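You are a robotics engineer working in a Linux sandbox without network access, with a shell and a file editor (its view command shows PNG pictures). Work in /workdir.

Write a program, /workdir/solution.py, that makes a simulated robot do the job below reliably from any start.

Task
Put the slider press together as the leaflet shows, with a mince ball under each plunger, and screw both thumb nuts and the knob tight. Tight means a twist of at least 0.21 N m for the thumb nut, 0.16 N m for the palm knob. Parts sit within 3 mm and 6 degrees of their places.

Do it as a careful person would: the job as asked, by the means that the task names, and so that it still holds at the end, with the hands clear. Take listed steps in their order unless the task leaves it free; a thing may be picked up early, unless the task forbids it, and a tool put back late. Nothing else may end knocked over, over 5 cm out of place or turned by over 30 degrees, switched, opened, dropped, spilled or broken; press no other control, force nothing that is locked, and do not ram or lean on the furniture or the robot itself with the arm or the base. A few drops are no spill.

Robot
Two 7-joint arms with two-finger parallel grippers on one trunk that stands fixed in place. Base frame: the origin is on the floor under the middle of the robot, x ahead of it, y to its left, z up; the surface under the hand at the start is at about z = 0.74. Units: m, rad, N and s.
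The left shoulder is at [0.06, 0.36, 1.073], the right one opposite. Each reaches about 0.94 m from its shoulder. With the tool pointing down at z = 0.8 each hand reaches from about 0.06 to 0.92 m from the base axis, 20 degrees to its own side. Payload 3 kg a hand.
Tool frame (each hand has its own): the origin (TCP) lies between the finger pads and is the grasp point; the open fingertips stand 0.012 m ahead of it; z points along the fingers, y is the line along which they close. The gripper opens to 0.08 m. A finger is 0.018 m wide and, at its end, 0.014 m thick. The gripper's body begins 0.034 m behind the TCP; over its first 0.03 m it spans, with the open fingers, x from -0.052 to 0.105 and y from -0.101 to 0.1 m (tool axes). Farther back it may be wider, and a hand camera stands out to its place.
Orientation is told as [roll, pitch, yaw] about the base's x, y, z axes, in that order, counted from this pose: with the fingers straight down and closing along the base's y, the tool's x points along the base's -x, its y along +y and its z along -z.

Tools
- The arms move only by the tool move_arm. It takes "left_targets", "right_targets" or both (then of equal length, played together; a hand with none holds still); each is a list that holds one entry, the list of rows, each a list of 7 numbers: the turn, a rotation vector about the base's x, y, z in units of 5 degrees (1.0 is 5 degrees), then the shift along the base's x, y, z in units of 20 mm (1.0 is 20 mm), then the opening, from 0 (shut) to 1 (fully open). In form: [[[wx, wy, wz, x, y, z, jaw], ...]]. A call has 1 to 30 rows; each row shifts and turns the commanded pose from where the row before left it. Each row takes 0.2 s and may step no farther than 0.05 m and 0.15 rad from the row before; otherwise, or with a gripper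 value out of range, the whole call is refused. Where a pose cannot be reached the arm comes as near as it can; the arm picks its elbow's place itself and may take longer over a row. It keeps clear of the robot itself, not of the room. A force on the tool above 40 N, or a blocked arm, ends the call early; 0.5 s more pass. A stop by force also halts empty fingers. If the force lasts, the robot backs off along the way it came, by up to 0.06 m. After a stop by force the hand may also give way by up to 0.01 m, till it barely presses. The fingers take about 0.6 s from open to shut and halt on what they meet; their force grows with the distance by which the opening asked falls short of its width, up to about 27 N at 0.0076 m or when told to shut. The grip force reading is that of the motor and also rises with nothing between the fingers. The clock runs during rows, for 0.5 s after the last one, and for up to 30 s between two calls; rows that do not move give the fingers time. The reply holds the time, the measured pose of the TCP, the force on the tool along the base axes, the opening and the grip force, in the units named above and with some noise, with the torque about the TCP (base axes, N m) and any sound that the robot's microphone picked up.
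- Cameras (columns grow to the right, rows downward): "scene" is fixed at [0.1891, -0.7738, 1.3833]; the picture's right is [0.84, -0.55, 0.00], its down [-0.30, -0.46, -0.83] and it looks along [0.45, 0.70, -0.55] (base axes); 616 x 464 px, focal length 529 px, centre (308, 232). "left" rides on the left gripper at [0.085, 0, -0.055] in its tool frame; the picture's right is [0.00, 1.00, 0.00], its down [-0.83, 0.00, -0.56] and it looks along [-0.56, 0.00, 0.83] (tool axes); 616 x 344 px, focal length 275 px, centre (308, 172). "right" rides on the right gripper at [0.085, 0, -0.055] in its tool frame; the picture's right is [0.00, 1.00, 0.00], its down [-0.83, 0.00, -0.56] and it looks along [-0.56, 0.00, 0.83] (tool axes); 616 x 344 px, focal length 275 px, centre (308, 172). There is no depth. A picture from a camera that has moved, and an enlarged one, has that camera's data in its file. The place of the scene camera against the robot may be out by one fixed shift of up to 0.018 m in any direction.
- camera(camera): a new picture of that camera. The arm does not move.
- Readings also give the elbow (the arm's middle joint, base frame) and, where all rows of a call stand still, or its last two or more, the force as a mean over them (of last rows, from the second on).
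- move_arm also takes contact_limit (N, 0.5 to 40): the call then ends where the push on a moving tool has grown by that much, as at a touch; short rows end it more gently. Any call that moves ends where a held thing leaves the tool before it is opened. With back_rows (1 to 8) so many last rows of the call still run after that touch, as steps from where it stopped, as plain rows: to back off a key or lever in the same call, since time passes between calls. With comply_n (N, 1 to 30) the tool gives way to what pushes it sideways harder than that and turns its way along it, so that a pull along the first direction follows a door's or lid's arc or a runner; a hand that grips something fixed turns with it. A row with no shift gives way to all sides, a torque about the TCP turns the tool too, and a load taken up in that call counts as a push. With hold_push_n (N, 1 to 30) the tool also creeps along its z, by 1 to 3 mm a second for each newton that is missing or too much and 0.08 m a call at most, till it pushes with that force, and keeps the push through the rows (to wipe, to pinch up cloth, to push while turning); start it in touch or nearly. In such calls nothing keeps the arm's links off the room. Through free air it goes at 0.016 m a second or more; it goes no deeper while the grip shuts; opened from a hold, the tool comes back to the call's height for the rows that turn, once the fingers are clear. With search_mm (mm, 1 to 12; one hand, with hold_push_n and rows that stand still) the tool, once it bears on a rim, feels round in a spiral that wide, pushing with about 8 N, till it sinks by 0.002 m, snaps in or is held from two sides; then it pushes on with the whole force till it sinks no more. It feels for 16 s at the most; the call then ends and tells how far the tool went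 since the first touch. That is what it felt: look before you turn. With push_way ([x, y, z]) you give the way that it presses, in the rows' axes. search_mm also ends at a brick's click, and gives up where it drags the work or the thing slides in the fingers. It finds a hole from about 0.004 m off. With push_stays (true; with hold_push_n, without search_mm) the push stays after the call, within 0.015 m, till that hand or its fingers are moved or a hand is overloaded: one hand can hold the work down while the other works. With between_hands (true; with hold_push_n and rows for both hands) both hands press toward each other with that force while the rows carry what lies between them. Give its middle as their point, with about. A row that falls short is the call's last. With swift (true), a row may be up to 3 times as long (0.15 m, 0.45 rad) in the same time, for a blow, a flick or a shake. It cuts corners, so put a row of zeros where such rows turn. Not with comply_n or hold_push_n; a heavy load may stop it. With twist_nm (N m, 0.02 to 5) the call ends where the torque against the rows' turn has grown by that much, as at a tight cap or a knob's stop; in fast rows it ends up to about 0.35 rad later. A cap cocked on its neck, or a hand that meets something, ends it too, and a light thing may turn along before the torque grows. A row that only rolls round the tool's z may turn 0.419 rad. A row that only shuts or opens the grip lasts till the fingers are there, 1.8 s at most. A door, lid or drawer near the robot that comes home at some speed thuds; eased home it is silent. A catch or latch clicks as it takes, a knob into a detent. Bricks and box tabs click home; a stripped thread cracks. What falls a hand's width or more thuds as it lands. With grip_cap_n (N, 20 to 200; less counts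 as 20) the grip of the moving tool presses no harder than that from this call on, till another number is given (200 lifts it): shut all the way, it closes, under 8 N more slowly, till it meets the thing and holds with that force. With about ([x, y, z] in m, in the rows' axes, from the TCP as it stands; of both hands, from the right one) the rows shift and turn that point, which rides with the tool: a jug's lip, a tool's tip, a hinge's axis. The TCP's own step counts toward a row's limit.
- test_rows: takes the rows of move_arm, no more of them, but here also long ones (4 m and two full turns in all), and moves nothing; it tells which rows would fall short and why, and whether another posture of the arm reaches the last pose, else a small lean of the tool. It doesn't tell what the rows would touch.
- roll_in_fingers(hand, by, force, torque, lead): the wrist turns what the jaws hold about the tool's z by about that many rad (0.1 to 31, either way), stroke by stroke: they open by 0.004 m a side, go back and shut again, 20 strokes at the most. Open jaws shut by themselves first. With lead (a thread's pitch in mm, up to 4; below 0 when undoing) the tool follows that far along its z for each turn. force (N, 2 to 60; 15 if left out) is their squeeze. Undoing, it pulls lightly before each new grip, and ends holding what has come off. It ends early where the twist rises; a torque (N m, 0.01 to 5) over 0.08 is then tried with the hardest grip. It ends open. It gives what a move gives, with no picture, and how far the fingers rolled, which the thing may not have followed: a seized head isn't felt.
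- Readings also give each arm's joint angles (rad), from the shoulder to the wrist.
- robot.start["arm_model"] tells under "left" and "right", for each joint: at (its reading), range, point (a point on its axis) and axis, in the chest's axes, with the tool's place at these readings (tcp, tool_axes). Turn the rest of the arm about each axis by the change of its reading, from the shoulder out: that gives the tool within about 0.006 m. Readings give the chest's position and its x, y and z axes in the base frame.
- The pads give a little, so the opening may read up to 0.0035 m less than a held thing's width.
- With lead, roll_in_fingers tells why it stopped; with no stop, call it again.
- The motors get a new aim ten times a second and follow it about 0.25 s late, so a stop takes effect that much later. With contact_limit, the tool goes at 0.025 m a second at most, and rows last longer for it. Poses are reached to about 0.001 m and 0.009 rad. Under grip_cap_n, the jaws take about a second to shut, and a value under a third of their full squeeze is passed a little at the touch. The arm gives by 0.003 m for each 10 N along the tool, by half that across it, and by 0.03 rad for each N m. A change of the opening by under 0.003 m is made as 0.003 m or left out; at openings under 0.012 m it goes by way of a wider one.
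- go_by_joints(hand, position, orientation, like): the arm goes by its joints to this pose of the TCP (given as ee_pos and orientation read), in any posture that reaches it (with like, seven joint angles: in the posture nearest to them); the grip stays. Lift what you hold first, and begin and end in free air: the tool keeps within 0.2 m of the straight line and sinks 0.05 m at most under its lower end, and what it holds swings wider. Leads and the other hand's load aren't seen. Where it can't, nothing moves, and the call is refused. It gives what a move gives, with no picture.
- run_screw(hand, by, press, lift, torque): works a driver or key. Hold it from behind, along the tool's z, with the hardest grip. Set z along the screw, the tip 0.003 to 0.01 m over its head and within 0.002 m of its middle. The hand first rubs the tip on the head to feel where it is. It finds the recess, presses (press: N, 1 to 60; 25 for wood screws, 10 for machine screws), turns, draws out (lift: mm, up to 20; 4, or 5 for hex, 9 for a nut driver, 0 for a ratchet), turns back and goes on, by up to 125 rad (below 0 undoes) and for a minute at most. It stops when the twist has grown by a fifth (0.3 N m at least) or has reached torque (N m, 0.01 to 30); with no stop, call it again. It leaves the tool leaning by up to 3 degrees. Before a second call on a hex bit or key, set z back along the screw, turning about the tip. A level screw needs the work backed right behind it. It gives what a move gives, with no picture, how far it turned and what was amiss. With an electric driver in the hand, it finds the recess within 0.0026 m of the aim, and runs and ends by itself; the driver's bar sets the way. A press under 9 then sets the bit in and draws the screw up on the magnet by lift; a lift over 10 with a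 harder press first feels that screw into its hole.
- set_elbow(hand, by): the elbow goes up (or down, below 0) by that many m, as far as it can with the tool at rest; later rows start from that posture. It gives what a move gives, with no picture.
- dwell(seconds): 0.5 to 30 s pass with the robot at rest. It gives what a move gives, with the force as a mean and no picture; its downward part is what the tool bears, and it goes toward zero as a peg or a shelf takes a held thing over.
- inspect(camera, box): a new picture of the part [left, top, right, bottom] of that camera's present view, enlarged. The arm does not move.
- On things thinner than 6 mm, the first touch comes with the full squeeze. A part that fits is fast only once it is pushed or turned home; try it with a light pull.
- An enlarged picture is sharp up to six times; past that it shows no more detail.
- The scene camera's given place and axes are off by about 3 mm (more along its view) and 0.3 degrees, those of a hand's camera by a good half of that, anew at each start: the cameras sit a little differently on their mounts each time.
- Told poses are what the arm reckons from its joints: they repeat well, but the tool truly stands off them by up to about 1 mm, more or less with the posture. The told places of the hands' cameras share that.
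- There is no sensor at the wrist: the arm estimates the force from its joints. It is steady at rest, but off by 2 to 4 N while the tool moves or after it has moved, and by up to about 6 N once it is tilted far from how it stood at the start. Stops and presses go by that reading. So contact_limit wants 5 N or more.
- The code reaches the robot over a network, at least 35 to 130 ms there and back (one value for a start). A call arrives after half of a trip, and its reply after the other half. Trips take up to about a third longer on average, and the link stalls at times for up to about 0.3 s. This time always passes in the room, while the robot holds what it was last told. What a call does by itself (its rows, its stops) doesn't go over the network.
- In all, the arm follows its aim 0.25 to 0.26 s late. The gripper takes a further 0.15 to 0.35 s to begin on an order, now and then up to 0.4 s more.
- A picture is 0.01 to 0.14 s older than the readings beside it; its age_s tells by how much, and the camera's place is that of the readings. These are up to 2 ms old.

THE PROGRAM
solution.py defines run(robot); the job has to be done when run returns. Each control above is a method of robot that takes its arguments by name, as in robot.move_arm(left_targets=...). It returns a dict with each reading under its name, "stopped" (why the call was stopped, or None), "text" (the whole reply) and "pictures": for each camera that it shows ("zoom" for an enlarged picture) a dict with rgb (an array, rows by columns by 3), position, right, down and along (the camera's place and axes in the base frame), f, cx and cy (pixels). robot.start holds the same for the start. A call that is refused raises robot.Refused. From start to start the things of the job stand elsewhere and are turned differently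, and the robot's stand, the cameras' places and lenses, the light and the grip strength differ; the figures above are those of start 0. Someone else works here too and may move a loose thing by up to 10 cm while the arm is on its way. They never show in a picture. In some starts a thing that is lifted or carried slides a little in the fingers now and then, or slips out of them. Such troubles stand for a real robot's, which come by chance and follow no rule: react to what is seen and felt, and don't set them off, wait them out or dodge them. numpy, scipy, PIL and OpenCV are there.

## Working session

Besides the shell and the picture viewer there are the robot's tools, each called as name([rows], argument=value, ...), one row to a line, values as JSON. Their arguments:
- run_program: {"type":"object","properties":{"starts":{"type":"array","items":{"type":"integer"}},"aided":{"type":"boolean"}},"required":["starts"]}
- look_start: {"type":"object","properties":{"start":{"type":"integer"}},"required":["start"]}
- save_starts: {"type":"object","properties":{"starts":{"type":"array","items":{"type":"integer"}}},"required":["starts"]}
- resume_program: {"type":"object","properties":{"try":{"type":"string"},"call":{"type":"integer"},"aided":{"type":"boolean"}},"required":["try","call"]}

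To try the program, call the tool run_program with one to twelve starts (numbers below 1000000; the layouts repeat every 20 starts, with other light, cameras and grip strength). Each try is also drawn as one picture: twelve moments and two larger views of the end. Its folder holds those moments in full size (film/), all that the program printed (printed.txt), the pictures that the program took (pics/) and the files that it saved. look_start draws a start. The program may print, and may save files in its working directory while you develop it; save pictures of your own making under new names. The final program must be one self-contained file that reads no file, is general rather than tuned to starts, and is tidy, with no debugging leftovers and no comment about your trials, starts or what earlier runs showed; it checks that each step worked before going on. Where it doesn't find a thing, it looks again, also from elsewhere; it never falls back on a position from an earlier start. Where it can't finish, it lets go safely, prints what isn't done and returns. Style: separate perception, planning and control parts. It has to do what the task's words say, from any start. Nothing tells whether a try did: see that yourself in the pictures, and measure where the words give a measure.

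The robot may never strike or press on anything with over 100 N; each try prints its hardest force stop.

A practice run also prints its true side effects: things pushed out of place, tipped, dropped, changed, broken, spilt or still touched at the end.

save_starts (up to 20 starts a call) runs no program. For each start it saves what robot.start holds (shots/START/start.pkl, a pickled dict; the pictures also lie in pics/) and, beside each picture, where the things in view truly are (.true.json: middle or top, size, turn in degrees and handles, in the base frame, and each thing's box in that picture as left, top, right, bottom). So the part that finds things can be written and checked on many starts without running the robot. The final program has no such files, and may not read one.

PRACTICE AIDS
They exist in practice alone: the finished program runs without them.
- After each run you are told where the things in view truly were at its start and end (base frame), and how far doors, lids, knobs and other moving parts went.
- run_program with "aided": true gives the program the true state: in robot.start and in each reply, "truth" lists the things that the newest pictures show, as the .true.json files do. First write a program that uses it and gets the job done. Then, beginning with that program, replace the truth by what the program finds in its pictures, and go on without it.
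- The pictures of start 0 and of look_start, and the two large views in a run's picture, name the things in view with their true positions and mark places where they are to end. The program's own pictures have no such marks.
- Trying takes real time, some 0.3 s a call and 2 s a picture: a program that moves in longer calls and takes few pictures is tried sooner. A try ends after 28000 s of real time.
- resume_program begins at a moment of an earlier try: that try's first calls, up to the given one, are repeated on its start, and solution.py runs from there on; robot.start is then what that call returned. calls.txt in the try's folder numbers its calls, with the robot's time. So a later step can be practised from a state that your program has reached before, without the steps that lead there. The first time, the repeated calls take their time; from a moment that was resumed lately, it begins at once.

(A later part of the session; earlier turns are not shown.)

run_program(starts=[44,45,49,50,55,56,57,58,59,54])

```text
start 44: the program ran to its end; ended at 1784 s after 911 calls; force stops 0; side effects: none; picture: runs/032_start44/film.png
truly, at the start (base frame, m): press base middle [0.637, -0.138, 0.817], turned -85.0 degrees; lifter disc middle [0.742, 0.182, 0.746], turned 122.0 degrees; mould ring middle [0.773, -0.09, 0.773], turned -7.0 degrees; mince ball middle [0.78, -0.318, 0.76], turned -17.0 degrees; plunger middle [0.518, 0.34, 0.761], turned -165.0 degrees; lifter disc middle [0.755, 0.061, 0.746], turned -148.0 degrees; mould ring middle [0.404, 0.186, 0.773], turned -173.0 degrees; mince ball middle [0.784, -0.53, 0.76], turned -96.0 degrees; plunger middle [0.682, 0.274, 0.761], turned 163.0 degrees; lifter disc middle [0.556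, 0.153, 0.746], turned -129.0 degrees; mould ring middle [0.764, 0.322, 0.773], turned 86.0 degrees; mince ball middle [0.62, -0.606, 0.76], turned -165.0 degrees; plunger middle [0.443, 0.001, 0.761], turned 105.0 degrees; press bar middle [0.525, -0.13, 0.753], turned -93.0 degrees; press spring middle [0.874, -0.406, 0.789], turned -139.0 degrees; guide bush middle [0.396, -0.265, 0.75], turned 177.0 degrees
truly, at the end (base frame, m): press base middle [0.636, -0.139, 0.817], turned -85.0 degrees; mould ring middle [0.644, -0.219, 0.791], turned 36.0 degrees; plunger middle [0.636, -0.139, 0.831], turned 156.0 degrees; mould ring middle [0.636, -0.139, 0.791], turned 176.0 degrees; plunger middle [0.63, -0.059, 0.831], turned 117.0 degrees; mould ring middle [0.63, -0.059, 0.791], turned 32.0 degrees; plunger middle [0.644, -0.218, 0.831], turned 126.0 degrees; press bar middle [0.636, -0.139, 0.869], turned -85.0 degrees; press spring middle [0.65, -0.274, 0.807], turned -119.0 degrees; guide bush middle [0.625, -0.004, 0.868], turned -161.0 degrees; press spring middle [0.624, -0.005, 0.807], turned 54.0 degrees; guide bush middle [0.647, -0.273, 0.868], turned -102.0 degrees; thumb nut middle [0.648, -0.273, 0.887], turned 146.0 degrees; thumb nut middle [0.624, -0.004, 0.887], turned -162.0 degrees; palm knob middle [0.636, -0.139, 0.892], turned 127.0 degrees; mince plate middle [0.565, -0.45, 0.747], turned 90.0 degrees
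Looking again: the left arm did not get where it was sent.
Looking again: the plunger is not where it was.
Looking again: the right arm did not get where it was sent.
Looking again: the place for the guide bush is not where it was.
Looking again: the palm knob did not come up with the hand.
The press is put together.

start 45: the program ran to its end; ended at 1315 s after 635 calls; force stops 0; side effects: none; picture: runs/032_start45/film.png
truly, at the start (base frame, m): press base middle [0.604, -0.053, 0.817], turned -90.0 degrees; lifter disc middle [0.37, 0.288, 0.746], turned 87.0 degrees; mould ring middle [0.56, 0.182, 0.773], turned -42.0 degrees; mince ball middle [0.505, -0.419, 0.765], turned 4.0 degrees; plunger middle [0.799, 0.282, 0.761], turned -13.0 degrees; lifter disc middle [0.427, 0.393, 0.746], turned 156.0 degrees; mould ring middle [0.715, 0.064, 0.773], turned 150.0 degrees; mince ball middle [0.754, -0.407, 0.76], turned -103.0 degrees; plunger middle [0.578, 0.335, 0.761], turned -28.0 degrees; lifter disc middle [0.463, 0.249, 0.746], turned 166.0 degrees; mould ring middle [0.769, 0.378, 0.773], turned -29.0 degrees; mince ball middle [0.582, -0.294, 0.76], turned 89.0 degrees; plunger middle [0.363, 0.202, 0.761], turned 10.0 degrees; press bar middle [0.466, -0.051, 0.753], turned -96.0 degrees; press spring middle [0.831, -0.372, 0.789], turned 162.0 degrees; guide bush middle [0.682, 0.205, 0.75], turned -30.0 degrees
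truly, at the end (base frame, m): press base middle [0.604, -0.053, 0.817], turned -90.0 degrees; mould ring middle [0.603, -0.053, 0.791], turned -57.0 degrees; plunger middle [0.603, -0.054, 0.831], turned -43.0 degrees; mould ring middle [0.604, -0.133, 0.791], turned 180.0 degrees; plunger middle [0.604, -0.133, 0.831], turned -79.0 degrees; mould ring middle [0.604, 0.027, 0.791], turned -88.0 degrees; plunger middle [0.604, 0.027, 0.831], turned -20.0 degrees; press bar middle [0.603, -0.053, 0.869], turned -90.0 degrees; press spring middle [0.603, -0.189, 0.807], turned -178.0 degrees; guide bush middle [0.603, -0.188, 0.868], turned 141.0 degrees; press spring middle [0.603, 0.081, 0.807], turned -100.0 degrees; guide bush middle [0.604, 0.082, 0.868], turned -53.0 degrees; thumb nut middle [0.604, 0.082, 0.887], turned -47.0 degrees; thumb nut middle [0.603, -0.188, 0.887], turned -8.0 degrees; palm knob middle [0.603, -0.053, 0.892], turned 142.0 degrees; mince plate middle [0.49, -0.369, 0.747], turned 95.0 degrees
Looking again: the left arm did not get where it was sent.
The press is put together.

start 49: the program ran to its end; ended at 1354 s after 713 calls; force stops 0; side effects: none; picture: runs/032_start49/film.png
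truly, at the start (base frame, m): press base middle [0.521, -0.036, 0.817], turned -86.0 degrees; lifter disc middle [0.4, 0.175, 0.746], turned 85.0 degrees; mould ring middle [0.663, 0.043, 0.773], turned 7.0 degrees; mince ball middle [0.409, -0.425, 0.765], turned -142.0 degrees; plunger middle [0.459, 0.36, 0.761], turned -107.0 degrees; lifter disc middle [0.336, 0.41, 0.746], turned 6.0 degrees; mould ring middle [0.539, 0.305, 0.773], turned -3.0 degrees; mince ball middle [0.738, -0.432, 0.76], turned -94.0 degrees; plunger middle [0.682, 0.136, 0.761], turned -123.0 degrees; lifter disc middle [0.31, 0.18, 0.746], turned 120.0 degrees; mould ring middle [0.666, 0.314, 0.773], turned -139.0 degrees; mince ball middle [0.362, -0.284, 0.76], turned 39.0 degrees; plunger middle [0.31, 0.291, 0.761], turned -103.0 degrees; press bar middle [0.404, -0.048, 0.753], turned -87.0 degrees; press spring middle [0.711, -0.282, 0.789], turned 32.0 degrees; guide bush middle [0.311, -0.193, 0.75], turned -26.0 degrees
truly, at the end (base frame, m): press base middle [0.521, -0.039, 0.817], turned -86.0 degrees; mould ring middle [0.527, -0.119, 0.791], turned 33.0 degrees; plunger middle [0.517, 0.041, 0.831], turned -163.0 degrees; mould ring middle [0.516, 0.042, 0.791], turned -50.0 degrees; plunger middle [0.527, -0.119, 0.831], turned -148.0 degrees; mould ring middle [0.521, -0.04, 0.791], turned -173.0 degrees; plunger middle [0.522, -0.039, 0.831], turned 44.0 degrees; press bar middle [0.521, -0.039, 0.869], turned -86.0 degrees; press spring middle [0.53, -0.174, 0.807], turned 40.0 degrees; guide bush middle [0.531, -0.173, 0.868], turned -27.0 degrees; press spring middle [0.512, 0.096, 0.807], turned 54.0 degrees; guide bush middle [0.512, 0.096, 0.868],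 turned -139.0 degrees; thumb nut middle [0.512, 0.096, 0.887], turned -50.0 degrees; thumb nut middle [0.531, -0.173, 0.887], turned 3.0 degrees; palm knob middle [0.521, -0.039, 0.892], turned 161.0 degrees; mince plate middle [0.456, -0.379, 0.747], turned 103.0 degrees
Looking again: the lifter disc is not where it was.
Looking again: the palm knob did not come up with the hand.
The press is put together.

start 50: the program ran to its end; ended at 86 s after 63 calls; force stops 0; side effects: none; picture: runs/032_start50/film.png
truly, at the start (base frame, m): press base middle [0.49, -0.126, 0.817], turned -93.0 degrees; lifter disc middle [0.244, 0.13, 0.746], turned -89.0 degrees; mould ring middle [0.602, -0.062, 0.773], turned -14.0 degrees; plunger middle [0.509, 0.115, 0.761], turned -43.0 degrees; lifter disc middle [0.461, 0.438, 0.746], turned 55.0 degrees; mould ring middle [0.601, 0.166, 0.773], turned 70.0 degrees; mince ball middle [0.282, -0.387, 0.76], turned 178.0 degrees; plunger middle [0.381, 0.273, 0.761], turned -65.0 degrees; lifter disc middle [0.277, 0.273, 0.746], turned 138.0 degrees; mould ring middle [0.588, 0.323, 0.773], turned 173.0 degrees; mince ball middle [0.652, -0.364, 0.76], turned 154.0 degrees; plunger middle [0.461, 0.243, 0.761], turned 80.0 degrees; press bar middle [0.361, -0.115, 0.753], turned -90.0 degrees; press spring middle [0.583, -0.275, 0.789], turned -76.0 degrees; guide bush middle [0.319, 0.151, 0.75], turned 9.0 degrees; press spring middle [0.424, -0.538, 0.789], turned -41.0 degrees
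truly, at the end (base frame, m): press base middle [0.49, -0.126, 0.817], turned -93.0 degrees; lifter disc middle [0.244, 0.13, 0.746], turned -89.0 degrees; mould ring middle [0.602, -0.062, 0.773], turned -14.0 degrees; plunger middle [0.509, 0.115, 0.761], turned -43.0 degrees; mould ring middle [0.601, 0.166, 0.773], turned 70.0 degrees; mince ball middle [0.282, -0.387, 0.76], turned 178.0 degrees; plunger middle [0.381, 0.273, 0.761], turned -65.0 degrees; lifter disc middle [0.277, 0.273, 0.746], turned 138.0 degrees; mould ring middle [0.588, 0.323, 0.773], turned 173.0 degrees; mince ball middle [0.652, -0.364, 0.76], turned 154.0 degrees; plunger middle [0.461, 0.243, 0.761], turned 80.0 degrees; press bar middle [0.361, -0.115, 0.753], turned -90.0 degrees; press spring middle [0.583, -0.275, 0.789], turned -76.0 degrees; guide bush middle [0.319, 0.151, 0.75], turned 9.0 degrees; press spring middle [0.424, -0.538, 0.789], turned -41.0 degrees; thumb nut middle [0.282, -0.256, 0.748], turned 4.0 degrees
Looking again: the left arm did not get where it was sent.
Looking again: go_by_joints was refused: it found no way there; nothing moved.
Looking again: go_by_joints was refused: it found no way there; nothing moved.
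Looking again: go_by_joints was refused: it found no way there; nothing moved.
Looking again: go_by_joints was refused: it found no way there; nothing moved.
Looking again: go_by_joints was refused: it found no way there; nothing moved.
Looking again: go_by_joints was refused: it found no way there; nothing moved.
Looking again: go_by_joints was refused: it found no way there; nothing moved.
Looking again: go_by_joints was refused: it found no way there; nothing moved.
The hands are not at rest: go_by_joints was refused: it found no way there; nothing moved.
Not fitted: 3 x lifter disc, 3 x mould ring, 3 x mince ball, 3 x plunger, 2 x spring, 1 x press bar, 2 x guide bush, 2 x thumb nut, 1 x palm knob

start 55: the program ran to its end; ended at 1342 s after 661 calls; force stops 0; side effects: none; picture: runs/032_start55/film.png
truly, at the start (base frame, m): press base middle [0.571, -0.006, 0.817], turned -88.0 degrees; lifter disc middle [0.405, 0.437, 0.746], turned 29.0 degrees; mould ring middle [0.706, 0.111, 0.773], turned 176.0 degrees; mince ball middle [0.38, -0.382, 0.76], turned -88.0 degrees; plunger middle [0.682, 0.194, 0.761], turned 98.0 degrees; lifter disc middle [0.383, 0.309, 0.746], turned -147.0 degrees; mould ring middle [0.812, 0.426, 0.773], turned 132.0 degrees; mince ball middle [0.579, -0.335, 0.765], turned 136.0 degrees; plunger middle [0.727, 0.293, 0.761], turned 28.0 degrees; lifter disc middle [0.475, 0.28, 0.746], turned 143.0 degrees; mould ring middle [0.52, 0.498, 0.773], turned 31.0 degrees; mince ball middle [0.576, -0.267, 0.766], turned -85.0 degrees; plunger middle [0.532, 0.376, 0.761], turned 64.0 degrees; press bar middle [0.476, -0.034, 0.753], turned -88.0 degrees; press spring middle [0.73, -0.315, 0.789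], turned -170.0 degrees; guide bush middle [0.316, -0.043, 0.75], turned -58.0 degrees
truly, at the end (base frame, m): press base middle [0.57, -0.006, 0.817], turned -88.0 degrees; mould ring middle [0.573, -0.085, 0.791], turned 149.0 degrees; plunger middle [0.569, -0.005, 0.831], turned 78.0 degrees; mould ring middle [0.567, 0.074, 0.791], turned 66.0 degrees; plunger middle [0.567, 0.074, 0.831], turned -22.0 degrees; mould ring middle [0.57, -0.005, 0.791], turned -20.0 degrees; plunger middle [0.573, -0.085, 0.831], turned 13.0 degrees; press bar middle [0.57, -0.006, 0.869], turned -88.0 degrees; press spring middle [0.574, -0.142, 0.807], turned -151.0 degrees; guide bush middle [0.574, -0.141, 0.868], turned -83.0 degrees; guide bush middle [0.565, 0.128, 0.868], turned -118.0 degrees; thumb nut middle [0.566, 0.129, 0.887], turned 115.0 degrees; thumb nut middle [0.574, -0.141, 0.887], turned 93.0 degrees; palm knob middle [0.57, -0.006, 0.892], turned 19.0 degrees; mince plate middle [0.521, -0.308, 0.747], turned 91.0 degrees
Looking again: the palm knob did not come up with the hand.
The press is put together.

start 56: the program ran to its end; ended at 1533 s after 834 calls; force stops 1, the hardest at 40 N; side effects: none; picture: runs/032_start56/film.png
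truly, at the start (base frame, m): press base middle [0.474, -0.13, 0.817], turned -86.0 degrees; lifter disc middle [0.262, 0.092, 0.746], turned -91.0 degrees; mould ring middle [0.6, 0.016, 0.773], turned 127.0 degrees; mince ball middle [0.445, -0.59, 0.76], turned 21.0 degrees; plunger middle [0.566, 0.213, 0.761], turned 125.0 degrees; lifter disc middle [0.533, 0.114, 0.746], turned 12.0 degrees; mould ring middle [0.45, 0.169, 0.773], turned 86.0 degrees; mince ball middle [0.358, -0.475, 0.765], turned 96.0 degrees; plunger middle [0.402, 0.088, 0.761], turned -96.0 degrees; lifter disc middle [0.383, 0.347, 0.746], turned -106.0 degrees; mould ring middle [0.698, 0.251, 0.773], turned 110.0 degrees; mince ball middle [0.229, -0.399, 0.76], turned -54.0 degrees; plunger middle [0.513, 0.328, 0.761], turned -20.0 degrees; press bar middle [0.372, -0.164, 0.753], turned -89.0 degrees; press spring middle [0.55, -0.559, 0.789], turned -52.0 degrees; guide bush middle [0.365, 0.234, 0.75], turned 26.0 degrees
truly, at the end (base frame, m): press base middle [0.474, -0.13, 0.817], turned -86.0 degrees; mould ring middle [0.479, -0.21, 0.791], turned 131.0 degrees; plunger middle [0.468, -0.051, 0.831], turned 84.0 degrees; mould ring middle [0.473, -0.13, 0.791], turned 60.0 degrees; plunger middle [0.479, -0.209, 0.831], turned -100.0 degrees; mould ring middle [0.468, -0.051, 0.791], turned 61.0 degrees; plunger middle [0.473, -0.13, 0.831], turned -61.0 degrees; press bar middle [0.474, -0.13, 0.869], turned -86.0 degrees; press spring middle [0.465, 0.006, 0.807], turned 19.0 degrees; press spring middle [0.483, -0.264, 0.807], turned 25.0 degrees; guide bush middle [0.482, -0.265, 0.868], turned 57.0 degrees; thumb nut middle [0.483, -0.265, 0.887], turned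 123.0 degrees; palm knob middle [0.474, -0.13, 0.892], turned -74.0 degrees; mince plate middle [0.415, -0.44, 0.747], turned 88.0 degrees; peg holder middle [0.565, -0.43, 0.758], turned -90.0 degrees
Looking again: the right arm did not get where it was sent.
Looking again: the mince ball is not where it was.
The press is put together.

start 57: the program ran to its end; ended at 404 s after 330 calls; force stops 0; side effects: sp ring1 is still touched; picture: runs/032_start57/film.png
truly, at the start (base frame, m): press base middle [0.458, -0.022, 0.817], turned -90.0 degrees; lifter disc middle [0.252, 0.369, 0.746], turned -74.0 degrees; mould ring middle [0.557, 0.239, 0.773], turned -114.0 degrees; mince ball middle [0.257, -0.126, 0.76], turned 130.0 degrees; plunger middle [0.678, 0.389, 0.761], turned -175.0 degrees; lifter disc middle [0.433, 0.523, 0.746], turned -57.0 degrees; mould ring middle [0.452, 0.305, 0.773], turned 3.0 degrees; mince ball middle [0.631, -0.11, 0.76], turned -71.0 degrees; plunger middle [0.37, 0.394, 0.761], turned 78.0 degrees; lifter disc middle [0.516, 0.445, 0.746], turned 78.0 degrees; mould ring middle [0.54, 0.329, 0.773], turned 177.0 degrees; mince ball middle [0.476, -0.276, 0.765], turned -113.0 degrees; plunger middle [0.244, 0.252, 0.761], turned -169.0 degrees; press bar middle [0.342, 0.08, 0.753], turned -99.0 degrees; press spring middle [0.56, -0.153, 0.789], turned 14.0 degrees; guide bush middle [0.422, 0.194, 0.75], turned -51.0 degrees
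truly, at the end (base frame, m): press base middle [0.458, -0.022, 0.817], turned -90.0 degrees; lifter disc middle [0.458, -0.022, 0.764], turned -149.0 degrees; mould ring middle [0.57, 0.07, 0.769], turned 166.0 degrees; mince ball middle [0.257, -0.126, 0.76], turned 130.0 degrees; plunger middle [0.678, 0.389, 0.761], turned -175.0 degrees; lifter disc middle [0.458, -0.102, 0.764], turned -132.0 degrees; mould ring middle [0.527, 0.23, 0.773], turned 26.0 degrees; mince ball middle [0.631, -0.11, 0.76], turned -71.0 degrees; plunger middle [0.37, 0.394, 0.761], turned 78.0 degrees; lifter disc middle [0.458, 0.057, 0.764], turned 58.0 degrees; mould ring middle [0.458, -0.022, 0.791], turned 162.0 degrees; mince ball middle [0.476, -0.276, 0.765], turned -113.0 degrees; plunger middle [0.244, 0.252, 0.761], turned -169.0 degrees; press bar middle [0.308, 0.128, 0.753], turned -99.0 degrees; press spring middle [0.56, -0.153, 0.789], turned 14.0 degrees; guide bush middle [0.422, 0.194, 0.75], turned -51.0 degrees
Looking again: the left arm did not get where it was sent.
Looking again: the mould ring does not go into its place.
Looking again: something is in the way of the mould ring.
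Looking again: something is in the way of the mould ring.
Looking again: something is in the way of the mould ring.
Looking again: something is in the way of the mould ring.
Looking again: something is in the way of the mould ring.
Looking again: something is in the way of the mould ring.
Looking again: something is in the way of the mould ring.
The hands are not at rest: something is in the way of the mould ring.
Not fitted: 2 x mould ring, 3 x mince ball, 3 x plunger, 2 x spring, 1 x press bar, 2 x guide bush, 2 x thumb nut, 1 x palm knob

start 58: the program ran to its end; ended at 866 s after 582 calls; force stops 0; side effects: none; picture: runs/032_start58/film.png
truly, at the start (base frame, m): press base middle [0.612, -0.063, 0.817], turned 93.0 degrees; lifter disc middle [0.35, -0.099, 0.746], turned 53.0 degrees; mould ring middle [0.28, 0.126, 0.773], turned -100.0 degrees; mince ball middle [0.499, -0.148, 0.76], turned -126.0 degrees; plunger middle [0.384, 0.141, 0.761], turned -142.0 degrees; lifter disc middle [0.662, 0.153, 0.746], turned 69.0 degrees; mould ring middle [0.402, 0.254, 0.773], turned 77.0 degrees; mince ball middle [0.474, -0.363, 0.765], turned -69.0 degrees; plunger middle [0.528, 0.212, 0.761], turned 172.0 degrees; lifter disc middle [0.332, 0.353, 0.746], turned -6.0 degrees; mould ring middle [0.756, 0.299, 0.773], turned -130.0 degrees; mince ball middle [0.452, -0.541, 0.76], turned -133.0 degrees; plunger middle [0.531, 0.365, 0.761], turned -73.0 degrees; press bar middle [0.426, -0.083, 0.753], turned -89.0 degrees; press spring middle [0.482, -0.217, 0.789], turned -152.0 degrees; guide bush middle [0.486, 0.045, 0.75], turned -24.0 degrees
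truly, at the end (base frame, m): press base middle [0.612, -0.062, 0.817], turned 93.0 degrees; mould ring middle [0.615, -0.142, 0.791], turned -106.0 degrees; mince ball middle [0.614, -0.061, 0.79], turned -143.0 degrees; plunger middle [0.612, -0.062, 0.831], turned -139.0 degrees; lifter disc middle [0.608, 0.018, 0.764], turned -4.0 degrees; mould ring middle [0.608, 0.018, 0.791], turned 34.0 degrees; plunger middle [0.608, 0.018, 0.831], turned 129.0 degrees; mould ring middle [0.611, -0.062, 0.791], turned -158.0 degrees; plunger middle [0.615, -0.142, 0.831], turned -123.0 degrees; press bar middle [0.612, -0.062, 0.869], turned -87.0 degrees; press spring middle [0.605, 0.074, 0.807], turned -136.0 degrees; guide bush middle [0.605, 0.073, 0.868], turned -15.0 degrees; press spring middle [0.618, -0.198, 0.807], turned 6.0 degrees; guide bush middle [0.619, -0.197, 0.869], turned 169.0 degrees; thumb nut middle [0.605, 0.073, 0.887], turned -15.0 degrees; thumb nut middle [0.345, -0.239, 0.748], turned -92.0 degrees
Looking again: the thumb nut did not come tight.
Looking again: the left arm did not get where it was sent.
Looking again: the left arm did not get where it was sent.
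Looking again: the left arm did not get where it was sent.
Looking again: the left arm did not get where it was sent.
Looking again: the left arm did not get where it was sent.
Looking again: the left arm did not get where it was sent.
Looking again: the left arm did not get where it was sent.
Looking again: the left arm did not get where it was sent.
The hands are not at rest: the left arm did not get where it was sent.
Not fitted: 2 x thumb nut, 1 x palm knob

start 59: the program ran to its end; ended at 1348 s after 644 calls; force stops 0; side effects: none; picture: runs/032_start59/film.png
truly, at the start (base frame, m): press base middle [0.543, -0.007, 0.817], turned -92.0 degrees; lifter disc middle [0.428, 0.223, 0.746], turned 9.0 degrees; mould ring middle [0.565, 0.224, 0.773], turned 103.0 degrees; mince ball middle [0.355, -0.421, 0.76], turned 110.0 degrees; plunger middle [0.312, 0.254, 0.761], turned -41.0 degrees; lifter disc middle [0.439, 0.529, 0.746], turned -58.0 degrees; mould ring middle [0.566, 0.366, 0.773], turned 24.0 degrees; mince ball middle [0.341, -0.158, 0.76], turned 170.0 degrees; plunger middle [0.687, 0.258, 0.761], turned -45.0 degrees; lifter disc middle [0.321, 0.41, 0.746], turned 172.0 degrees; mould ring middle [0.75, 0.407, 0.773], turned -10.0 degrees; mince ball middle [0.535, -0.295, 0.766], turned 86.0 degrees; plunger middle [0.652, 0.115, 0.761], turned 80.0 degrees; press bar middle [0.425, -0.016, 0.753], turned -90.0 degrees; press spring middle [0.794, -0.221, 0.789], turned -89.0 degrees; guide bush middle [0.406, 0.343, 0.75], turned 101.0 degrees
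truly, at the end (base frame, m): press base middle [0.543, -0.007, 0.817], turned -92.0 degrees; mould ring middle [0.539, -0.087, 0.791], turned 93.0 degrees; plunger middle [0.54, -0.088, 0.831], turned 84.0 degrees; mould ring middle [0.542, -0.006, 0.791], turned -14.0 degrees; plunger middle [0.543, -0.006, 0.831], turned -77.0 degrees; mould ring middle [0.546, 0.073, 0.791], turned -78.0 degrees; plunger middle [0.546, 0.073, 0.831], turned 145.0 degrees; press bar middle [0.543, -0.007, 0.869], turned -92.0 degrees; press spring middle [0.537, -0.141, 0.807], turned -80.0 degrees; guide bush middle [0.548, 0.128, 0.868], turned 95.0 degrees; press spring middle [0.547, 0.128, 0.807], turned 136.0 degrees; guide bush middle [0.537, -0.142, 0.868], turned 68.0 degrees; thumb nut middle [0.538, -0.142, 0.887], turned -2.0 degrees; thumb nut middle [0.548, 0.128, 0.887], turned 89.0 degrees; palm knob middle [0.543, -0.007, 0.892], turned 74.0 degrees; mince plate middle [0.465, -0.3, 0.747], turned 90.0 degrees
The press is put together.

start 54: the program ran to its end; ended at 788 s after 526 calls; force stops 0; side effects: sp plunger0 is still touched; picture: runs/032_start54/film.png
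truly, at the start (base frame, m): press base middle [0.458, -0.123, 0.817], turned -89.0 degrees; lifter disc middle [0.617, -0.007, 0.746], turned 49.0 degrees; mould ring middle [0.408, 0.126, 0.773], turned -12.0 degrees; mince ball middle [0.673, -0.419, 0.76], turned 14.0 degrees; plunger middle [0.543, 0.133, 0.761], turned -63.0 degrees; lifter disc middle [0.305, 0.12, 0.746], turned -111.0 degrees; mould ring middle [0.274, -0.003, 0.773], turned -125.0 degrees; mince ball middle [0.323, -0.483, 0.76], turned 18.0 degrees; plunger middle [0.328, 0.353, 0.761], turned -44.0 degrees; lifter disc middle [0.372, 0.251, 0.746], turned 38.0 degrees; mould ring middle [0.511, 0.282, 0.773], turned -178.0 degrees; mince ball middle [0.288, -0.353, 0.76], turned 91.0 degrees; plunger middle [0.522, 0.406, 0.761], turned -98.0 degrees; press bar middle [0.37, -0.1, 0.753], turned -90.0 degrees; press spring middle [0.6, -0.158, 0.789], turned 5.0 degrees; guide bush middle [0.255, -0.131, 0.75], turned 65.0 degrees
truly, at the end (base frame, m): press base middle [0.458, -0.123, 0.817], turned -89.0 degrees; mould ring middle [0.459, -0.124, 0.791], turned -26.0 degrees; mince ball middle [0.456, -0.044, 0.79], turned -38.0 degrees; plunger middle [0.311, 0.013, 0.761], turned -100.0 degrees; mould ring middle [0.46, -0.203, 0.791], turned -124.0 degrees; mince ball middle [0.461, -0.129, 0.79], turned -7.0 degrees; plunger middle [0.352, -0.107, 0.761], turned 95.0 degrees; mould ring middle [0.456, -0.044, 0.791], turned 131.0 degrees; mince ball middle [0.462, -0.206, 0.79], turned 115.0 degrees; plunger middle [0.522, 0.406, 0.761], turned -98.0 degrees; press bar middle [0.612, -0.068, 0.753], turned -60.0 degrees; press spring middle [0.6, -0.158, 0.789], turned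 5.0 degrees; guide bush middle [0.255, -0.131, 0.75], turned 65.0 degrees; press spring middle [0.399, -0.531, 0.789], turned 90.0 degrees; guide bush middle [0.234, -0.316, 0.75], turned -2.0 degrees; thumb nut middle [0.316, -0.169, 0.748], turned 36.0 degrees
Looking again: the plunger does not sit in its place.
Looking again: the plunger is not where it was.
Looking again: the plunger is not where it was.
Looking again: the plunger does not sit in its place.
Looking again: something is in the way of the plunger.
Looking again: something is in the way of the plunger.
Looking again: something is in the way of the plunger.
Looking again: something is in the way of the plunger.
Looking again: something is in the way of the plunger.
The hands are not at rest: something is in the way of the plunger.
Not fitted: 3 x plunger, 2 x spring, 1 x press bar, 2 x guide bush, 2 x thumb nut, 1 x palm knob
```

```bash
cd /workdir; for s in 44 45 50 56 57 58; do echo "== $s"; grep -m3 -B5 -A1 "SHORT" runs/032_start$s/trace.txt | grep -v "fit#" | cut -c1-420 | head -16; done
```

```text
== 44
[468 617]     move r [ 875.  -406.6   95.1] F [ 0.6 -0.4  3.5] Tz-0.07 gap23.8 gf27 
[470 619]     move r [ 873.2 -407.3  110.8] F [-0.2 -1.7  2. ] Tz-0.07 gap23.8 gf28 
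[470 619] INSERT spring 0.135
[472 623]     SHORT right [-2.5 -1.5 -4.8] q [ 0.1  0.1  0.1  2.2 -0.1  0.6  0.1] right joints allow a turn about the tool's z of: [1.92, -3.665]
[472 623] MISHAP the right arm did not get where it was sent
--
[619 801]     move l [528.4 -24.8  26.3] F [ 1.  -1.  -0.5] Tz-0.05 gap26.7 gf28 
[619 801]     feel short-0.3 drift [  0.3  -0.1 -18.1]
[620 802]     move l [528.4 -24.7  26.3] F [ 0.9 -1.   0. ] Tz-0.06 gap34.7 gf0 
[627 813]     SHORT right [4.6 0.7 1.9] q [ 0.   0.   0.4  1.9 -0.   1.3  0. ] left joints allow a turn about the tool's z of: [4.014, -1.571] | right joints allow a turn about the tool's z of: [1.92, -3.665]
[642 826] SURVEY base [ 636.8 -137.8  739.6] -84.8 missing {} [] guesses []
== 45
== 50
[41 57] SURVEY base [ 489.3 -125.3  740. ] 87.0 missing {} [] guesses []
[41 57] TAKE disc left [278.1 274.  740. ] yaw-22 lean15 tilt0
[45 77]     SHORT left [ 1.8 -0.2  5.9] q [ 2.4 -0.1 -2.1  3.  -0.4  0.4  0.2] left hand out of reach, approached as far as the arm can: row 4 (row 4: the arm would meet the robot's body; short by 0.006 m and 0.0 rad) | left joints allow a turn about the tool's z of: [0.0, -1.92]
[45 77] MISHAP the left arm did not get where it was sent
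== 56
== 57
== 58
[521 807]     go_b l [604.7  73.8 160. ] F [-1.  -0.1 -2.4] Tz0.08 gap38.9 gf0 
[522 808]     go_b l [604.8  74.1 159.6] F [-1.2  0.2 -2.7] Tz0.16 gap38.9 gf0 
[523 809]     go_b l [604.8  74.1 159.6] F [-1.2  0.3 -2.6] Tz0.17 gap38.9 gf0 
[524 810]     go_b l [604.8  74.1 159.6] F [-1.2  0.3 -2.7] Tz0.17 gap38.9 gf0 
[525 810]     go_b l [604.8  74.1 159.6] F [-1.2  0.2 -2.7] Tz0.17 gap38.9 gf0 
[526 812]     SHORT left [ 184.4 -302.8 -200.2] q [-0.7  1.5  1.6  1.9 -1.5  1.6 -3.6] left hand out of reach, approached as far as the arm can: row 3 (row 3: joint 7 at its end (1 is at the shoulder); short by 0.026 m and 0.105 rad) | left joints allow a turn about the tool's z of: [0.0, -5.76]
[526 812] MISHAP the left arm did not get where it was sent
--
[528 814]     go_b l [604.6  74.5 160.9] F [ 0.2 -0.9 -2.5] Tz-0.02 gap38.9 gf0 
[529 815]     go_b l [604.7  74.8 160.4] F [ 0.6 -0.8 -2.9] Tz-0.02 gap38.9 gf0 
[530 816]     go_b l [604.7  74.8 160.4] F [ 0.8 -0.5 -2.8] Tz-0.02 gap38.9 gf0 
[531 816]     go_b l [604.7  74.8 160.4] F [ 0.6 -0.7 -2.7] Tz-0.03 gap38.9 gf0 
[532 817]     go_b l [604.7  74.8 160.4] F [ 0.8 -0.7 -2.6] Tz-0.03 gap38.9 gf0 
[533 818]     SHORT left [ 184.8 -301.7 -199.3] q [-0.7  1.6  1.6  1.9 -1.5  1.6 -3.6] left hand out of reach, approached as far as the arm can: row 3 (row 3: joint 7 at its end (1 is at the shoulder); short by 0.026 m and 0.105 rad) | left joints allow a turn about the tool's z of: [0.0, -5.76]
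[533 818] MISHAP the left arm did not get where it was sent
--
```

```bash
cd /workdir; for s in 44 45 56 57; do echo "== $s"; grep -m3 -B6  "did not get where" runs/032_start$s/trace.txt | grep -v "fit#" | cut -c1-300 | head -24; done; echo == 50; head -20 runs/032_start50/trace.txt | cut -c1-300; echo == 58;  grep -B22 -A3 "did not come tight" runs/032_start58/trace.txt | grep -v "fit#" | cut -c1-400
```

```text
== 44
[52 83]     move l [744.3 180.9  33.5] F [ 0.2 -0.7  0.3] Tz-0.07 gap51.2 gf28 
[52 83] INSERT disc 0.0
[61 92]     move l [ 638.1 -138.6   42.5] F [ 0.7 -0.2 -0.7] Tz0.05 gap41.3 gf0 stopped in row 1 (left hand): the held thing left the tool
[61 92] MISHAP the left arm did not get where it was sent
--
[468 617]     move r [ 875.  -406.6   95.1] F [ 0.6 -0.4  3.5] Tz-0.07 gap23.8 gf27 
[470 619]     move r [ 873.2 -407.3  110.8] F [-0.2 -1.7  2. ] Tz-0.07 gap23.8 gf28 
[470 619] INSERT spring 0.135
[472 623]     SHORT right [-2.5 -1.5 -4.8] q [ 0.1  0.1  0.1  2.2 -0.1  0.6  0.1] right joints allow a turn about the tool's z of: [1.92, -3.665]
[472 623] MISHAP the right arm did not get where it was sent
== 45
[419 521]     move l [679.4 206.3  25.4] F [ 0.4  0.2 -0.4] Tz0.19 gap27.1 gf32 
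[421 523]     move l [676.7 208.7  45.1] F [ 0.5 -1.9 -3. ] Tz0.06 gap27.1 gf32 
[421 523] INSERT bush -0.135
[423 524]     move l [673.4 210.9 119.4] F [ 1.6 -0.4 -1.3] Tz0.04 gap0.0 gf23 stopped in row 4 (left hand): the held thing left the tool
[423 524] MISHAP the left arm did not get where it was sent
== 56
[106 152]     move r [531.8 114.9  16.7] F [ 0.4 -0.9  1.4] Tz0.03 gap51.1 gf22 
[108 154]     move r [530.9 115.5  36.5] F [0.6 0.9 0.5] Tz-0.01 gap51.1 gf21 
[108 154] INSERT disc 0.08
[110 158]     move r [502.1 -72.3 186.5] F [-0.8  0.4  0.2] Tz-0.15 gap0.0 gf11 stopped in row 16 (right hand): the held thing left the tool heard: thud
[110 158] MISHAP the right arm did not get where it was sent
== 57
[173 218]     move l [559.4 239.6  56.6] F [-0.9  0.6  0.7] Tz0.08 gap59.2 gf28 
[175 220]     move l [563.8 241.1  76.9] F [-1.1  2.5  0.7] Tz-0.08 gap59.2 gf28 
[175 220] INSERT ring -0.08
[177 222]     move l [587.4 137.4 169.8] F [0.2 2.7 0.6] Tz0.02 gap41.8 gf0 stopped in row 7 (left hand): the held thing left the tool
[177 222] MISHAP the left arm did not get where it was sent
== 50
[41 57] SURVEY base [ 489.3 -125.3  740. ] 87.0 missing {} [] guesses []
[41 57] TAKE disc left [278.1 274.  740. ] yaw-22 lean15 tilt0
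[44 75]     fit#0 part disc sup0.77 n338 d [-0.  -0.3  1.4] rot [0. 0. 0.]
[45 77]     SHORT left [ 1.8 -0.2  5.9] q [ 2.4 -0.1 -2.1  3.  -0.4  0.4  0.2] left hand out of reach, approached as far as the arm can: row 4 (row 4: the arm would meet the robot's body; short by 0.006 m and 0.0 rad) | left joints allow a turn about the tool's z of: [0.0, -1.92]
[45 77] MISHAP the left arm did not get where it was sent
[46 78]     SWING 1 q [ 2.4 -0.1 -2.1  3.  -0.4  0.4  0.2] room-0.089
[46 78] MISHAP go_by_joints was refused: it found no way there; nothing moved
[47 79]     SWING 1 q [ 2.4 -0.1 -2.1  3.  -0.4  0.4  0.2] room-0.089
[47 79] MISHAP go_by_joints was refused: it found no way there; nothing moved
[48 80]     move l [278.9 273.2  43.6] F [0.9 0.2 1.7] Tz0.01 gap67.1 gf0 
[48 80]     SWING 1 q [ 2.4 -0.1 -2.1  3.  -0.4  0.4  0.2] room-0.089
[48 80] MISHAP go_by_joints was refused: it found no way there; nothing moved
[49 81]     move l [278.9 273.2  43.6] F [1.  0.3 1.7] Tz0.01 gap67.1 gf0 
[49 81]     SWING 1 q [ 2.4 -0.1 -2.1  3.  -0.4  0.4  0.2] room-0.089
[49 81] MISHAP go_by_joints was refused: it found no way there; nothing moved
[50 82]     move l [278.9 273.2  43.6] F [0.9 0.3 1.8] Tz0.01 gap67.1 gf0 
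[50 82]     SWING 1 q [ 2.4 -0.1 -2.1  3.  -0.4  0.4  0.2] room-0.089
[50 82] MISHAP go_by_joints was refused: it found no way there; nothing moved
[51 83]     move l [278.9 273.2  43.6] F [0.8 0.3 1.8] Tz0.01 gap67.1 gf0 
[51 83]     SWING 1 q [ 2.4 -0.1 -2.1  3.  -0.4  0.4  0.2] room-0.089
== 58
[492 610]     move r [ 618.3 -197.3  142.9] F [-0.4  0.   1.4] Tz0.18 gap35.3 gf0 
[494 611]     SEATED bush 
[494 611] TAKE nut left [532.  139.5 740. ] yaw-22 lean0 tilt0
[500 621]     move l [533.5 137.1  16.2] F [-0.4  0.3 -1.4] Tz0.26 gap45.4 gf0 
[500 621]     feel short0.6 drift [  0.4   0.6 -21.4]
[502 622]     lineup 1 [ 0.3 -0.2  0.2] [ 0.1  0.1 -0. ] yaw-22
[503 624]     move l [532.5 137.2  16.3] F [-0.8  0.3 -2. ] Tz0.13 gap31.0 gf21 
[505 625]     move l [533.1 136.7  35.7] F [-0.5 -0.3 -3.4] Tz-0.04 gap31.0 gf21 
[505 625] INSERT nut -0.135
[513 633]     lineup 2 [ 0.3 -0.3  5.9] [0.3 0.1 0. ] yaw-28
[514 635]     move l [605.   71.6 162.8] F [-1.9  0.9 -1.1] Tz0.20 gap31.0 gf21 stopped in row 4 (left hand): TOUCH
[514 635]     feel short-0.2 drift [ -0.4   0.4 -17.1]
[515 699]     roll l [604.6  72.  160.2] F [ 0.1 -1.  -2.7] Tz0.04 gap47.5 gf0  fingers rolled: 19.548 strokes: 7
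[516 761]     roll l [604.7  71.9 158.3] F [-2.  -0.7 -0.4] Tz0.15 gap47.5 gf0  fingers rolled: 15.708 strokes: 6
[517 803]     roll l [604.8  74.1 159.6] F [-1.   1.6 -2.5] Tz0.01 gap31.0 gf21 the arm has no room for the strokes fingers rolled: 4.189 strokes: 7
[517 803] MISHAP the thumb nut did not come tight
[518 804]     move l [604.8  74.  159.6] F [-0.2  0.5 -3. ] Tz-0.04 gap38.9 gf0 
[519 805]     SWING 6 q [-0.7  1.5  1.6  1.9 -1.5  1.5 -3.6] room-0.147
[520 806]     go_b l [604.8  73.9 159.6] F [-1.   0.7 -2.7] Tz0.07 gap38.9 gf0 
```

```bash
cd /workdir; for s in 44 49 55; do echo "== $s"; grep -B7  "did not come up" runs/032_start$s/trace.txt | grep -v "fit#" | cut -c1-200 | head -24; done; grep END runs/032*/trace.txt; echo == 57; grep -A62 "^\[177 222\] MISHAP" runs/032_start57/trace.txt | cut -c1-200
```

```text
== 44
[784 1393]     lineup 2 [ 0.5 -0.   6.6] [-0.1  0.1 -0.2] yaw20
[785 1395]     move r [ 635.7 -138.1  171.6] F [ 1.3 -2.   4.3] Tz0.00 gap42.2 gf28 stopped in row 4 (right hand): TOUCH
[785 1395]     feel short2.6 drift [ -0.5   0.1 -13. ]
[786 1398]     twist short3.1
[787 1399]     move r [ 636.1 -137.7  172.2] F [1.6 1.5 2.8] Tz-0.07 gap42.2 gf28 stopped in row 3 (right hand): TOUCH
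[787 1399] MISHAP the palm knob did not come up with the hand
== 49
[650 1108]     lineup 3 [-0.2 -0.4  4.1] [ 0.   0.2 -0.3] yaw34
[651 1110]     move r [519.4 -36.2 171.2] F [0.5 0.1 0.3] Tz0.02 gap42.3 gf23 stopped in row 3 (right hand): TOUCH
[651 1110]     feel short2.8 drift [ -0.3   0.2 -10.3]
[652 1113]     twist short2.7
[653 1114]     move r [519.9 -35.8 171.2] F [2.1 1.9 1.2] Tz0.00 gap42.3 gf23 stopped in row 3 (right hand): TOUCH
[653 1114] MISHAP the palm knob did not come up with the hand
== 55
[608 1083]     lineup 4 [0.  0.3 2.1] [-0.3 -0.3  0. ] yaw-35
[609 1085]     move l [572.1  -6.6 174.2] F [-0.1 -0.7  2.3] Tz0.06 gap42.2 gf45 stopped in row 3 (left hand): TOUCH
[609 1085]     feel short6.3 drift [ 0.   0.  -4.8]
[611 1091]     twist short3.4
[612 1092]     move l [571.3  -6.4 171.4] F [-1.6 -0.4  1.6] Tz0.16 gap42.2 gf45 stopped in row 3 (left hand): TOUCH
[612 1092] MISHAP the palm knob did not come up with the hand
runs/032_start44/trace.txt:[911 1784] END elbow 0.397
runs/032_start45/trace.txt:[635 1315] END elbow 0.4059
runs/032_start49/trace.txt:[713 1354] END elbow 0.4001
runs/032_start50/trace.txt:[54 86] END elbow 0.408
runs/032_start54/trace.txt:[526 788] END elbow 0.4132
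runs/032_start55/trace.txt:[661 1342] END elbow 0.3891
runs/032_start56/trace.txt:[834 1533] END elbow 0.4042
runs/032_start57/trace.txt:[330 404] END elbow 0.4189
runs/032_start58/trace.txt:[582 866] END elbow 0.4939
runs/032_start59/trace.txt:[644 1348] END elbow 0.3822
== 57
[177 222] MISHAP the left arm did not get where it was sent
[196 239]     SWING 1 q [ 0.2  0.4 -0.4  1.5  0.   1.4 -0.6] room0.027
[197 241]     go_b r [ 687.1 -438.3  351.5] F [-1.  -0.6 -0.1] Tz-0.03 gap79.9 gf0 
[198 244] SURVEY base [458.2 -22.4 739.3] -90.0 missing {'ring': 1} [] guesses [('nut', [618, 68, 748]), ('ring', [574, 72, 770]), ('ring', [514, 72, 880]), ('ring', [434, -160, 770]), ('nut', [458, 3
[198 244] STUDY nut [617.7  68.1 748.5]
[207 263]     best sup0.60 n820 tilt1
[207 263]     STUDIED (array([616. ,  67.2, 748.5]), 0, '')
[207 263] STUDY ring [574.  72. 770.]
[208 266]     SWING 2 q [ 0.   0.9  0.8  1.5 -0.7  1.  -1.1] room0.030
[209 268]     go_b r [628.2  49.  111. ] F [-0.1  0.7  0.1] Tz-0.08 gap79.9 gf0 
[210 269]     go_b r [628.2  49.5 110.8] F [-1.3  0.  -1. ] Tz0.00 gap79.9 gf0 
[218 283]     SWING 2 q [ 0.   0.7  0.6  1.6 -0.4  1.3  0.2] room0.030
[219 284]     go_b l [589.3  63.6 133.7] F [ 0.  -0.4 -0.2] Tz0.12 gap79.9 gf0 
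[220 285]     go_b l [588.9  62.7 132.9] F [ 0.   0.5 -0.5] Tz0.17 gap79.9 gf0 
[223 289]     best sup0.67 n1065 tilt90
[223 289]     STUDIED (array([572.4,  71. , 770.2]), 90, '')
[223 289] TAKE ring left [454.7 306.  740. ] yaw-7 lean0 tilt0
[226 297]     fit#40 part ring sup0.71 n475 d [-0.2 -0.4  1.8] rot [0. 0. 0.]
[228 300]     move l [454.5 304.3  56.6] F [0.  1.3 0. ] Tz0.08 gap74.1 gf0 
[228 300]     feel short0.1 drift [  0.7  -0.  -30.5]
[229 300]     fit#41 part ring sup0.66 n857 d [ 0.  -0.2 -0.2] rot [0. 0. 0.]
[231 302]     lineup 2 [ 0.3 -0.8  0.7] [-0.1 -0.   0. ] yaw-7
[232 304]     move l [453.1 304.8  57.6] F [0.7 1.1 0.5] Tz-0.03 gap59.2 gf28 
[233 304]     fit#42 held ring sup0.70 n287 d [ 0.1 -0.1  0.1] rot [0.1 0.  0. ]
[233 304]     fit#43 held ring sup0.71 n287 d [0. 0. 0.] rot [-0.  0. -0.]
[234 306]     move l [454.3 304.4  77.4] F [ 0.4  2.1 -1.2] Tz0.05 gap58.1 gf28 
[234 306] INSERT ring -0.08
[239 312]     fit#44 mark  sup0.79 n817 d [-0.   1.9  0.5] rot [0. 0. 0.]
[240 312]     fit#45 held ring sup0.44 n279 d [-0.2 -0.1 -0.2] rot [-0.1 -0.   0. ]
[240 312]     fit#46 held ring sup0.44 n277 d [-0.1 -0.1 -0.2] rot [-0.   0.8  0. ]
[240 312]     SLID [ 0.4 -0.2 58.7] tilt0.8
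[241 312]     fit#47 held ring sup0.43 n277 d [ 0. -0.  0.] rot [ 0. -0.  0.]
[245 316]     lineup 4 [ 0.  -0.4  2.8] [-0.   0.1  0.2] yaw-60
[246 317]     move l [458.   57.1  91.5] F [1.2 1.  0.2] Tz0.13 gap58.5 gf28 stopped in row 3 (left hand): TOUCH
[246 317]     feel short16.0 drift [-0.3 -0.3 -2.8]
[247 318]     move l [457.9  58.  105.5] F [ 1.2  1.7 -1.2] Tz-0.08 gap58.5 gf28 
[252 322]     fit#48 mark  sup0.82 n782 d [-0.2  0.2  0.3] rot [-0.  -0.  -0.1]
[253 322]     fit#49 held ring sup0.41 n291 d [0.2 0.2 0.2] rot [-0.2  0.   0. ]
[256 325]     lineup 3 [-0.2  0.2  4.1] [-0.   0.1 -0. ] yaw-60
[257 326]     move l [458.6  57.7  91.2] F [-0.1  0.1  0.6] Tz0.12 gap58.5 gf28 stopped in row 3 (left hand): TOUCH
[257 326]     feel short16.5 drift [ 0.  -0.2 -3.6]
[258 327]     move l [459.   58.4 104.6] F [ 0.2  0.5 -2.1] Tz0.01 gap58.5 gf28 
[259 327]     fit#50 held ring sup0.38 n303 d [0.5 0.3 0.5] rot [-0.3  0.  -0. ]
[259 327]     fit#51 held ring sup0.39 n305 d [0.5 0.3 0.6] rot [-0.3  0.1 -0. ]
[259 327]     SLID [ 0.9  0.1 59.2] tilt1.0
[260 327]     fit#52 held ring sup0.38 n306 d [ 0. -0.  0.] rot [-0. -0.  0.]
[262 329]     lineup 2 [ 0.  -0.2  6.1] [-0.1 -0.2  0.1] yaw-60
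[263 330]     move l [459.7  57.5  92.7] F [-0.6  0.9 -0.4] Tz0.17 gap58.5 gf28 stopped in row 3 (left hand): TOUCH
[263 330]     feel short16.2 drift [-0.1 -0.6 -5.9]
[264 331]     move l [460.1  58.3 107. ] F [-0.1  1.  -2.3] Tz-0.04 gap58.5 gf28 
[265 331]     fit#53 held ring sup0.39 n315 d [ 0.6 -0.2  0.6] rot [ 0.2 -0.  -0. ]
[265 331]     fit#54 held ring sup0.39 n315 d [ 0.9 -0.2  0.4] rot [ 0.2  0.8 -0. ]
[265 331]     SLID [ 1.8 -0.1 59.7] tilt1.7
[266 331]     fit#55 held ring sup0.39 n317 d [ 0. -0.  0.] rot [ 0. -0. -0.]
[269 334]     lineup 3 [0.2 0.2 3.6] [-0.   0.1 -0.4] yaw-60
[270 335]     move l [457.1  57.7  90.1] F [0.1 2.3 0.1] Tz0.11 gap58.5 gf28 stopped in row 3 (left hand): TOUCH
[270 335]     feel short13.3 drift [-0.1 -0.3 -6.3]
[271 336]     move l [456.9  57.7 107.3] F [-0.5 -0.5 -0.2] Tz-0.08 gap58.5 gf28 
[272 336]     fit#56 held ring sup0.38 n325 d [0.1 0.2 0.1] rot [-0.1  0.  -0. ]
[273 338]     lineup 1 [-0.4  0.2  8.4] [-0.1  0.1  0.1] yaw-60
[274 339]     move l [458.4  58.2  90. ] F [ 0.4 -0.1 -0.3] Tz0.12 gap58.5 gf28 stopped in row 4 (left hand): TOUCH
[274 339]     feel short13.1 drift [  0.5  -1.  -11.3]
[275 340]     move l [457.7  59.3 106.8] F [-0.1  1.7 -0.1] Tz-0.02 gap58.5 gf28 
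```

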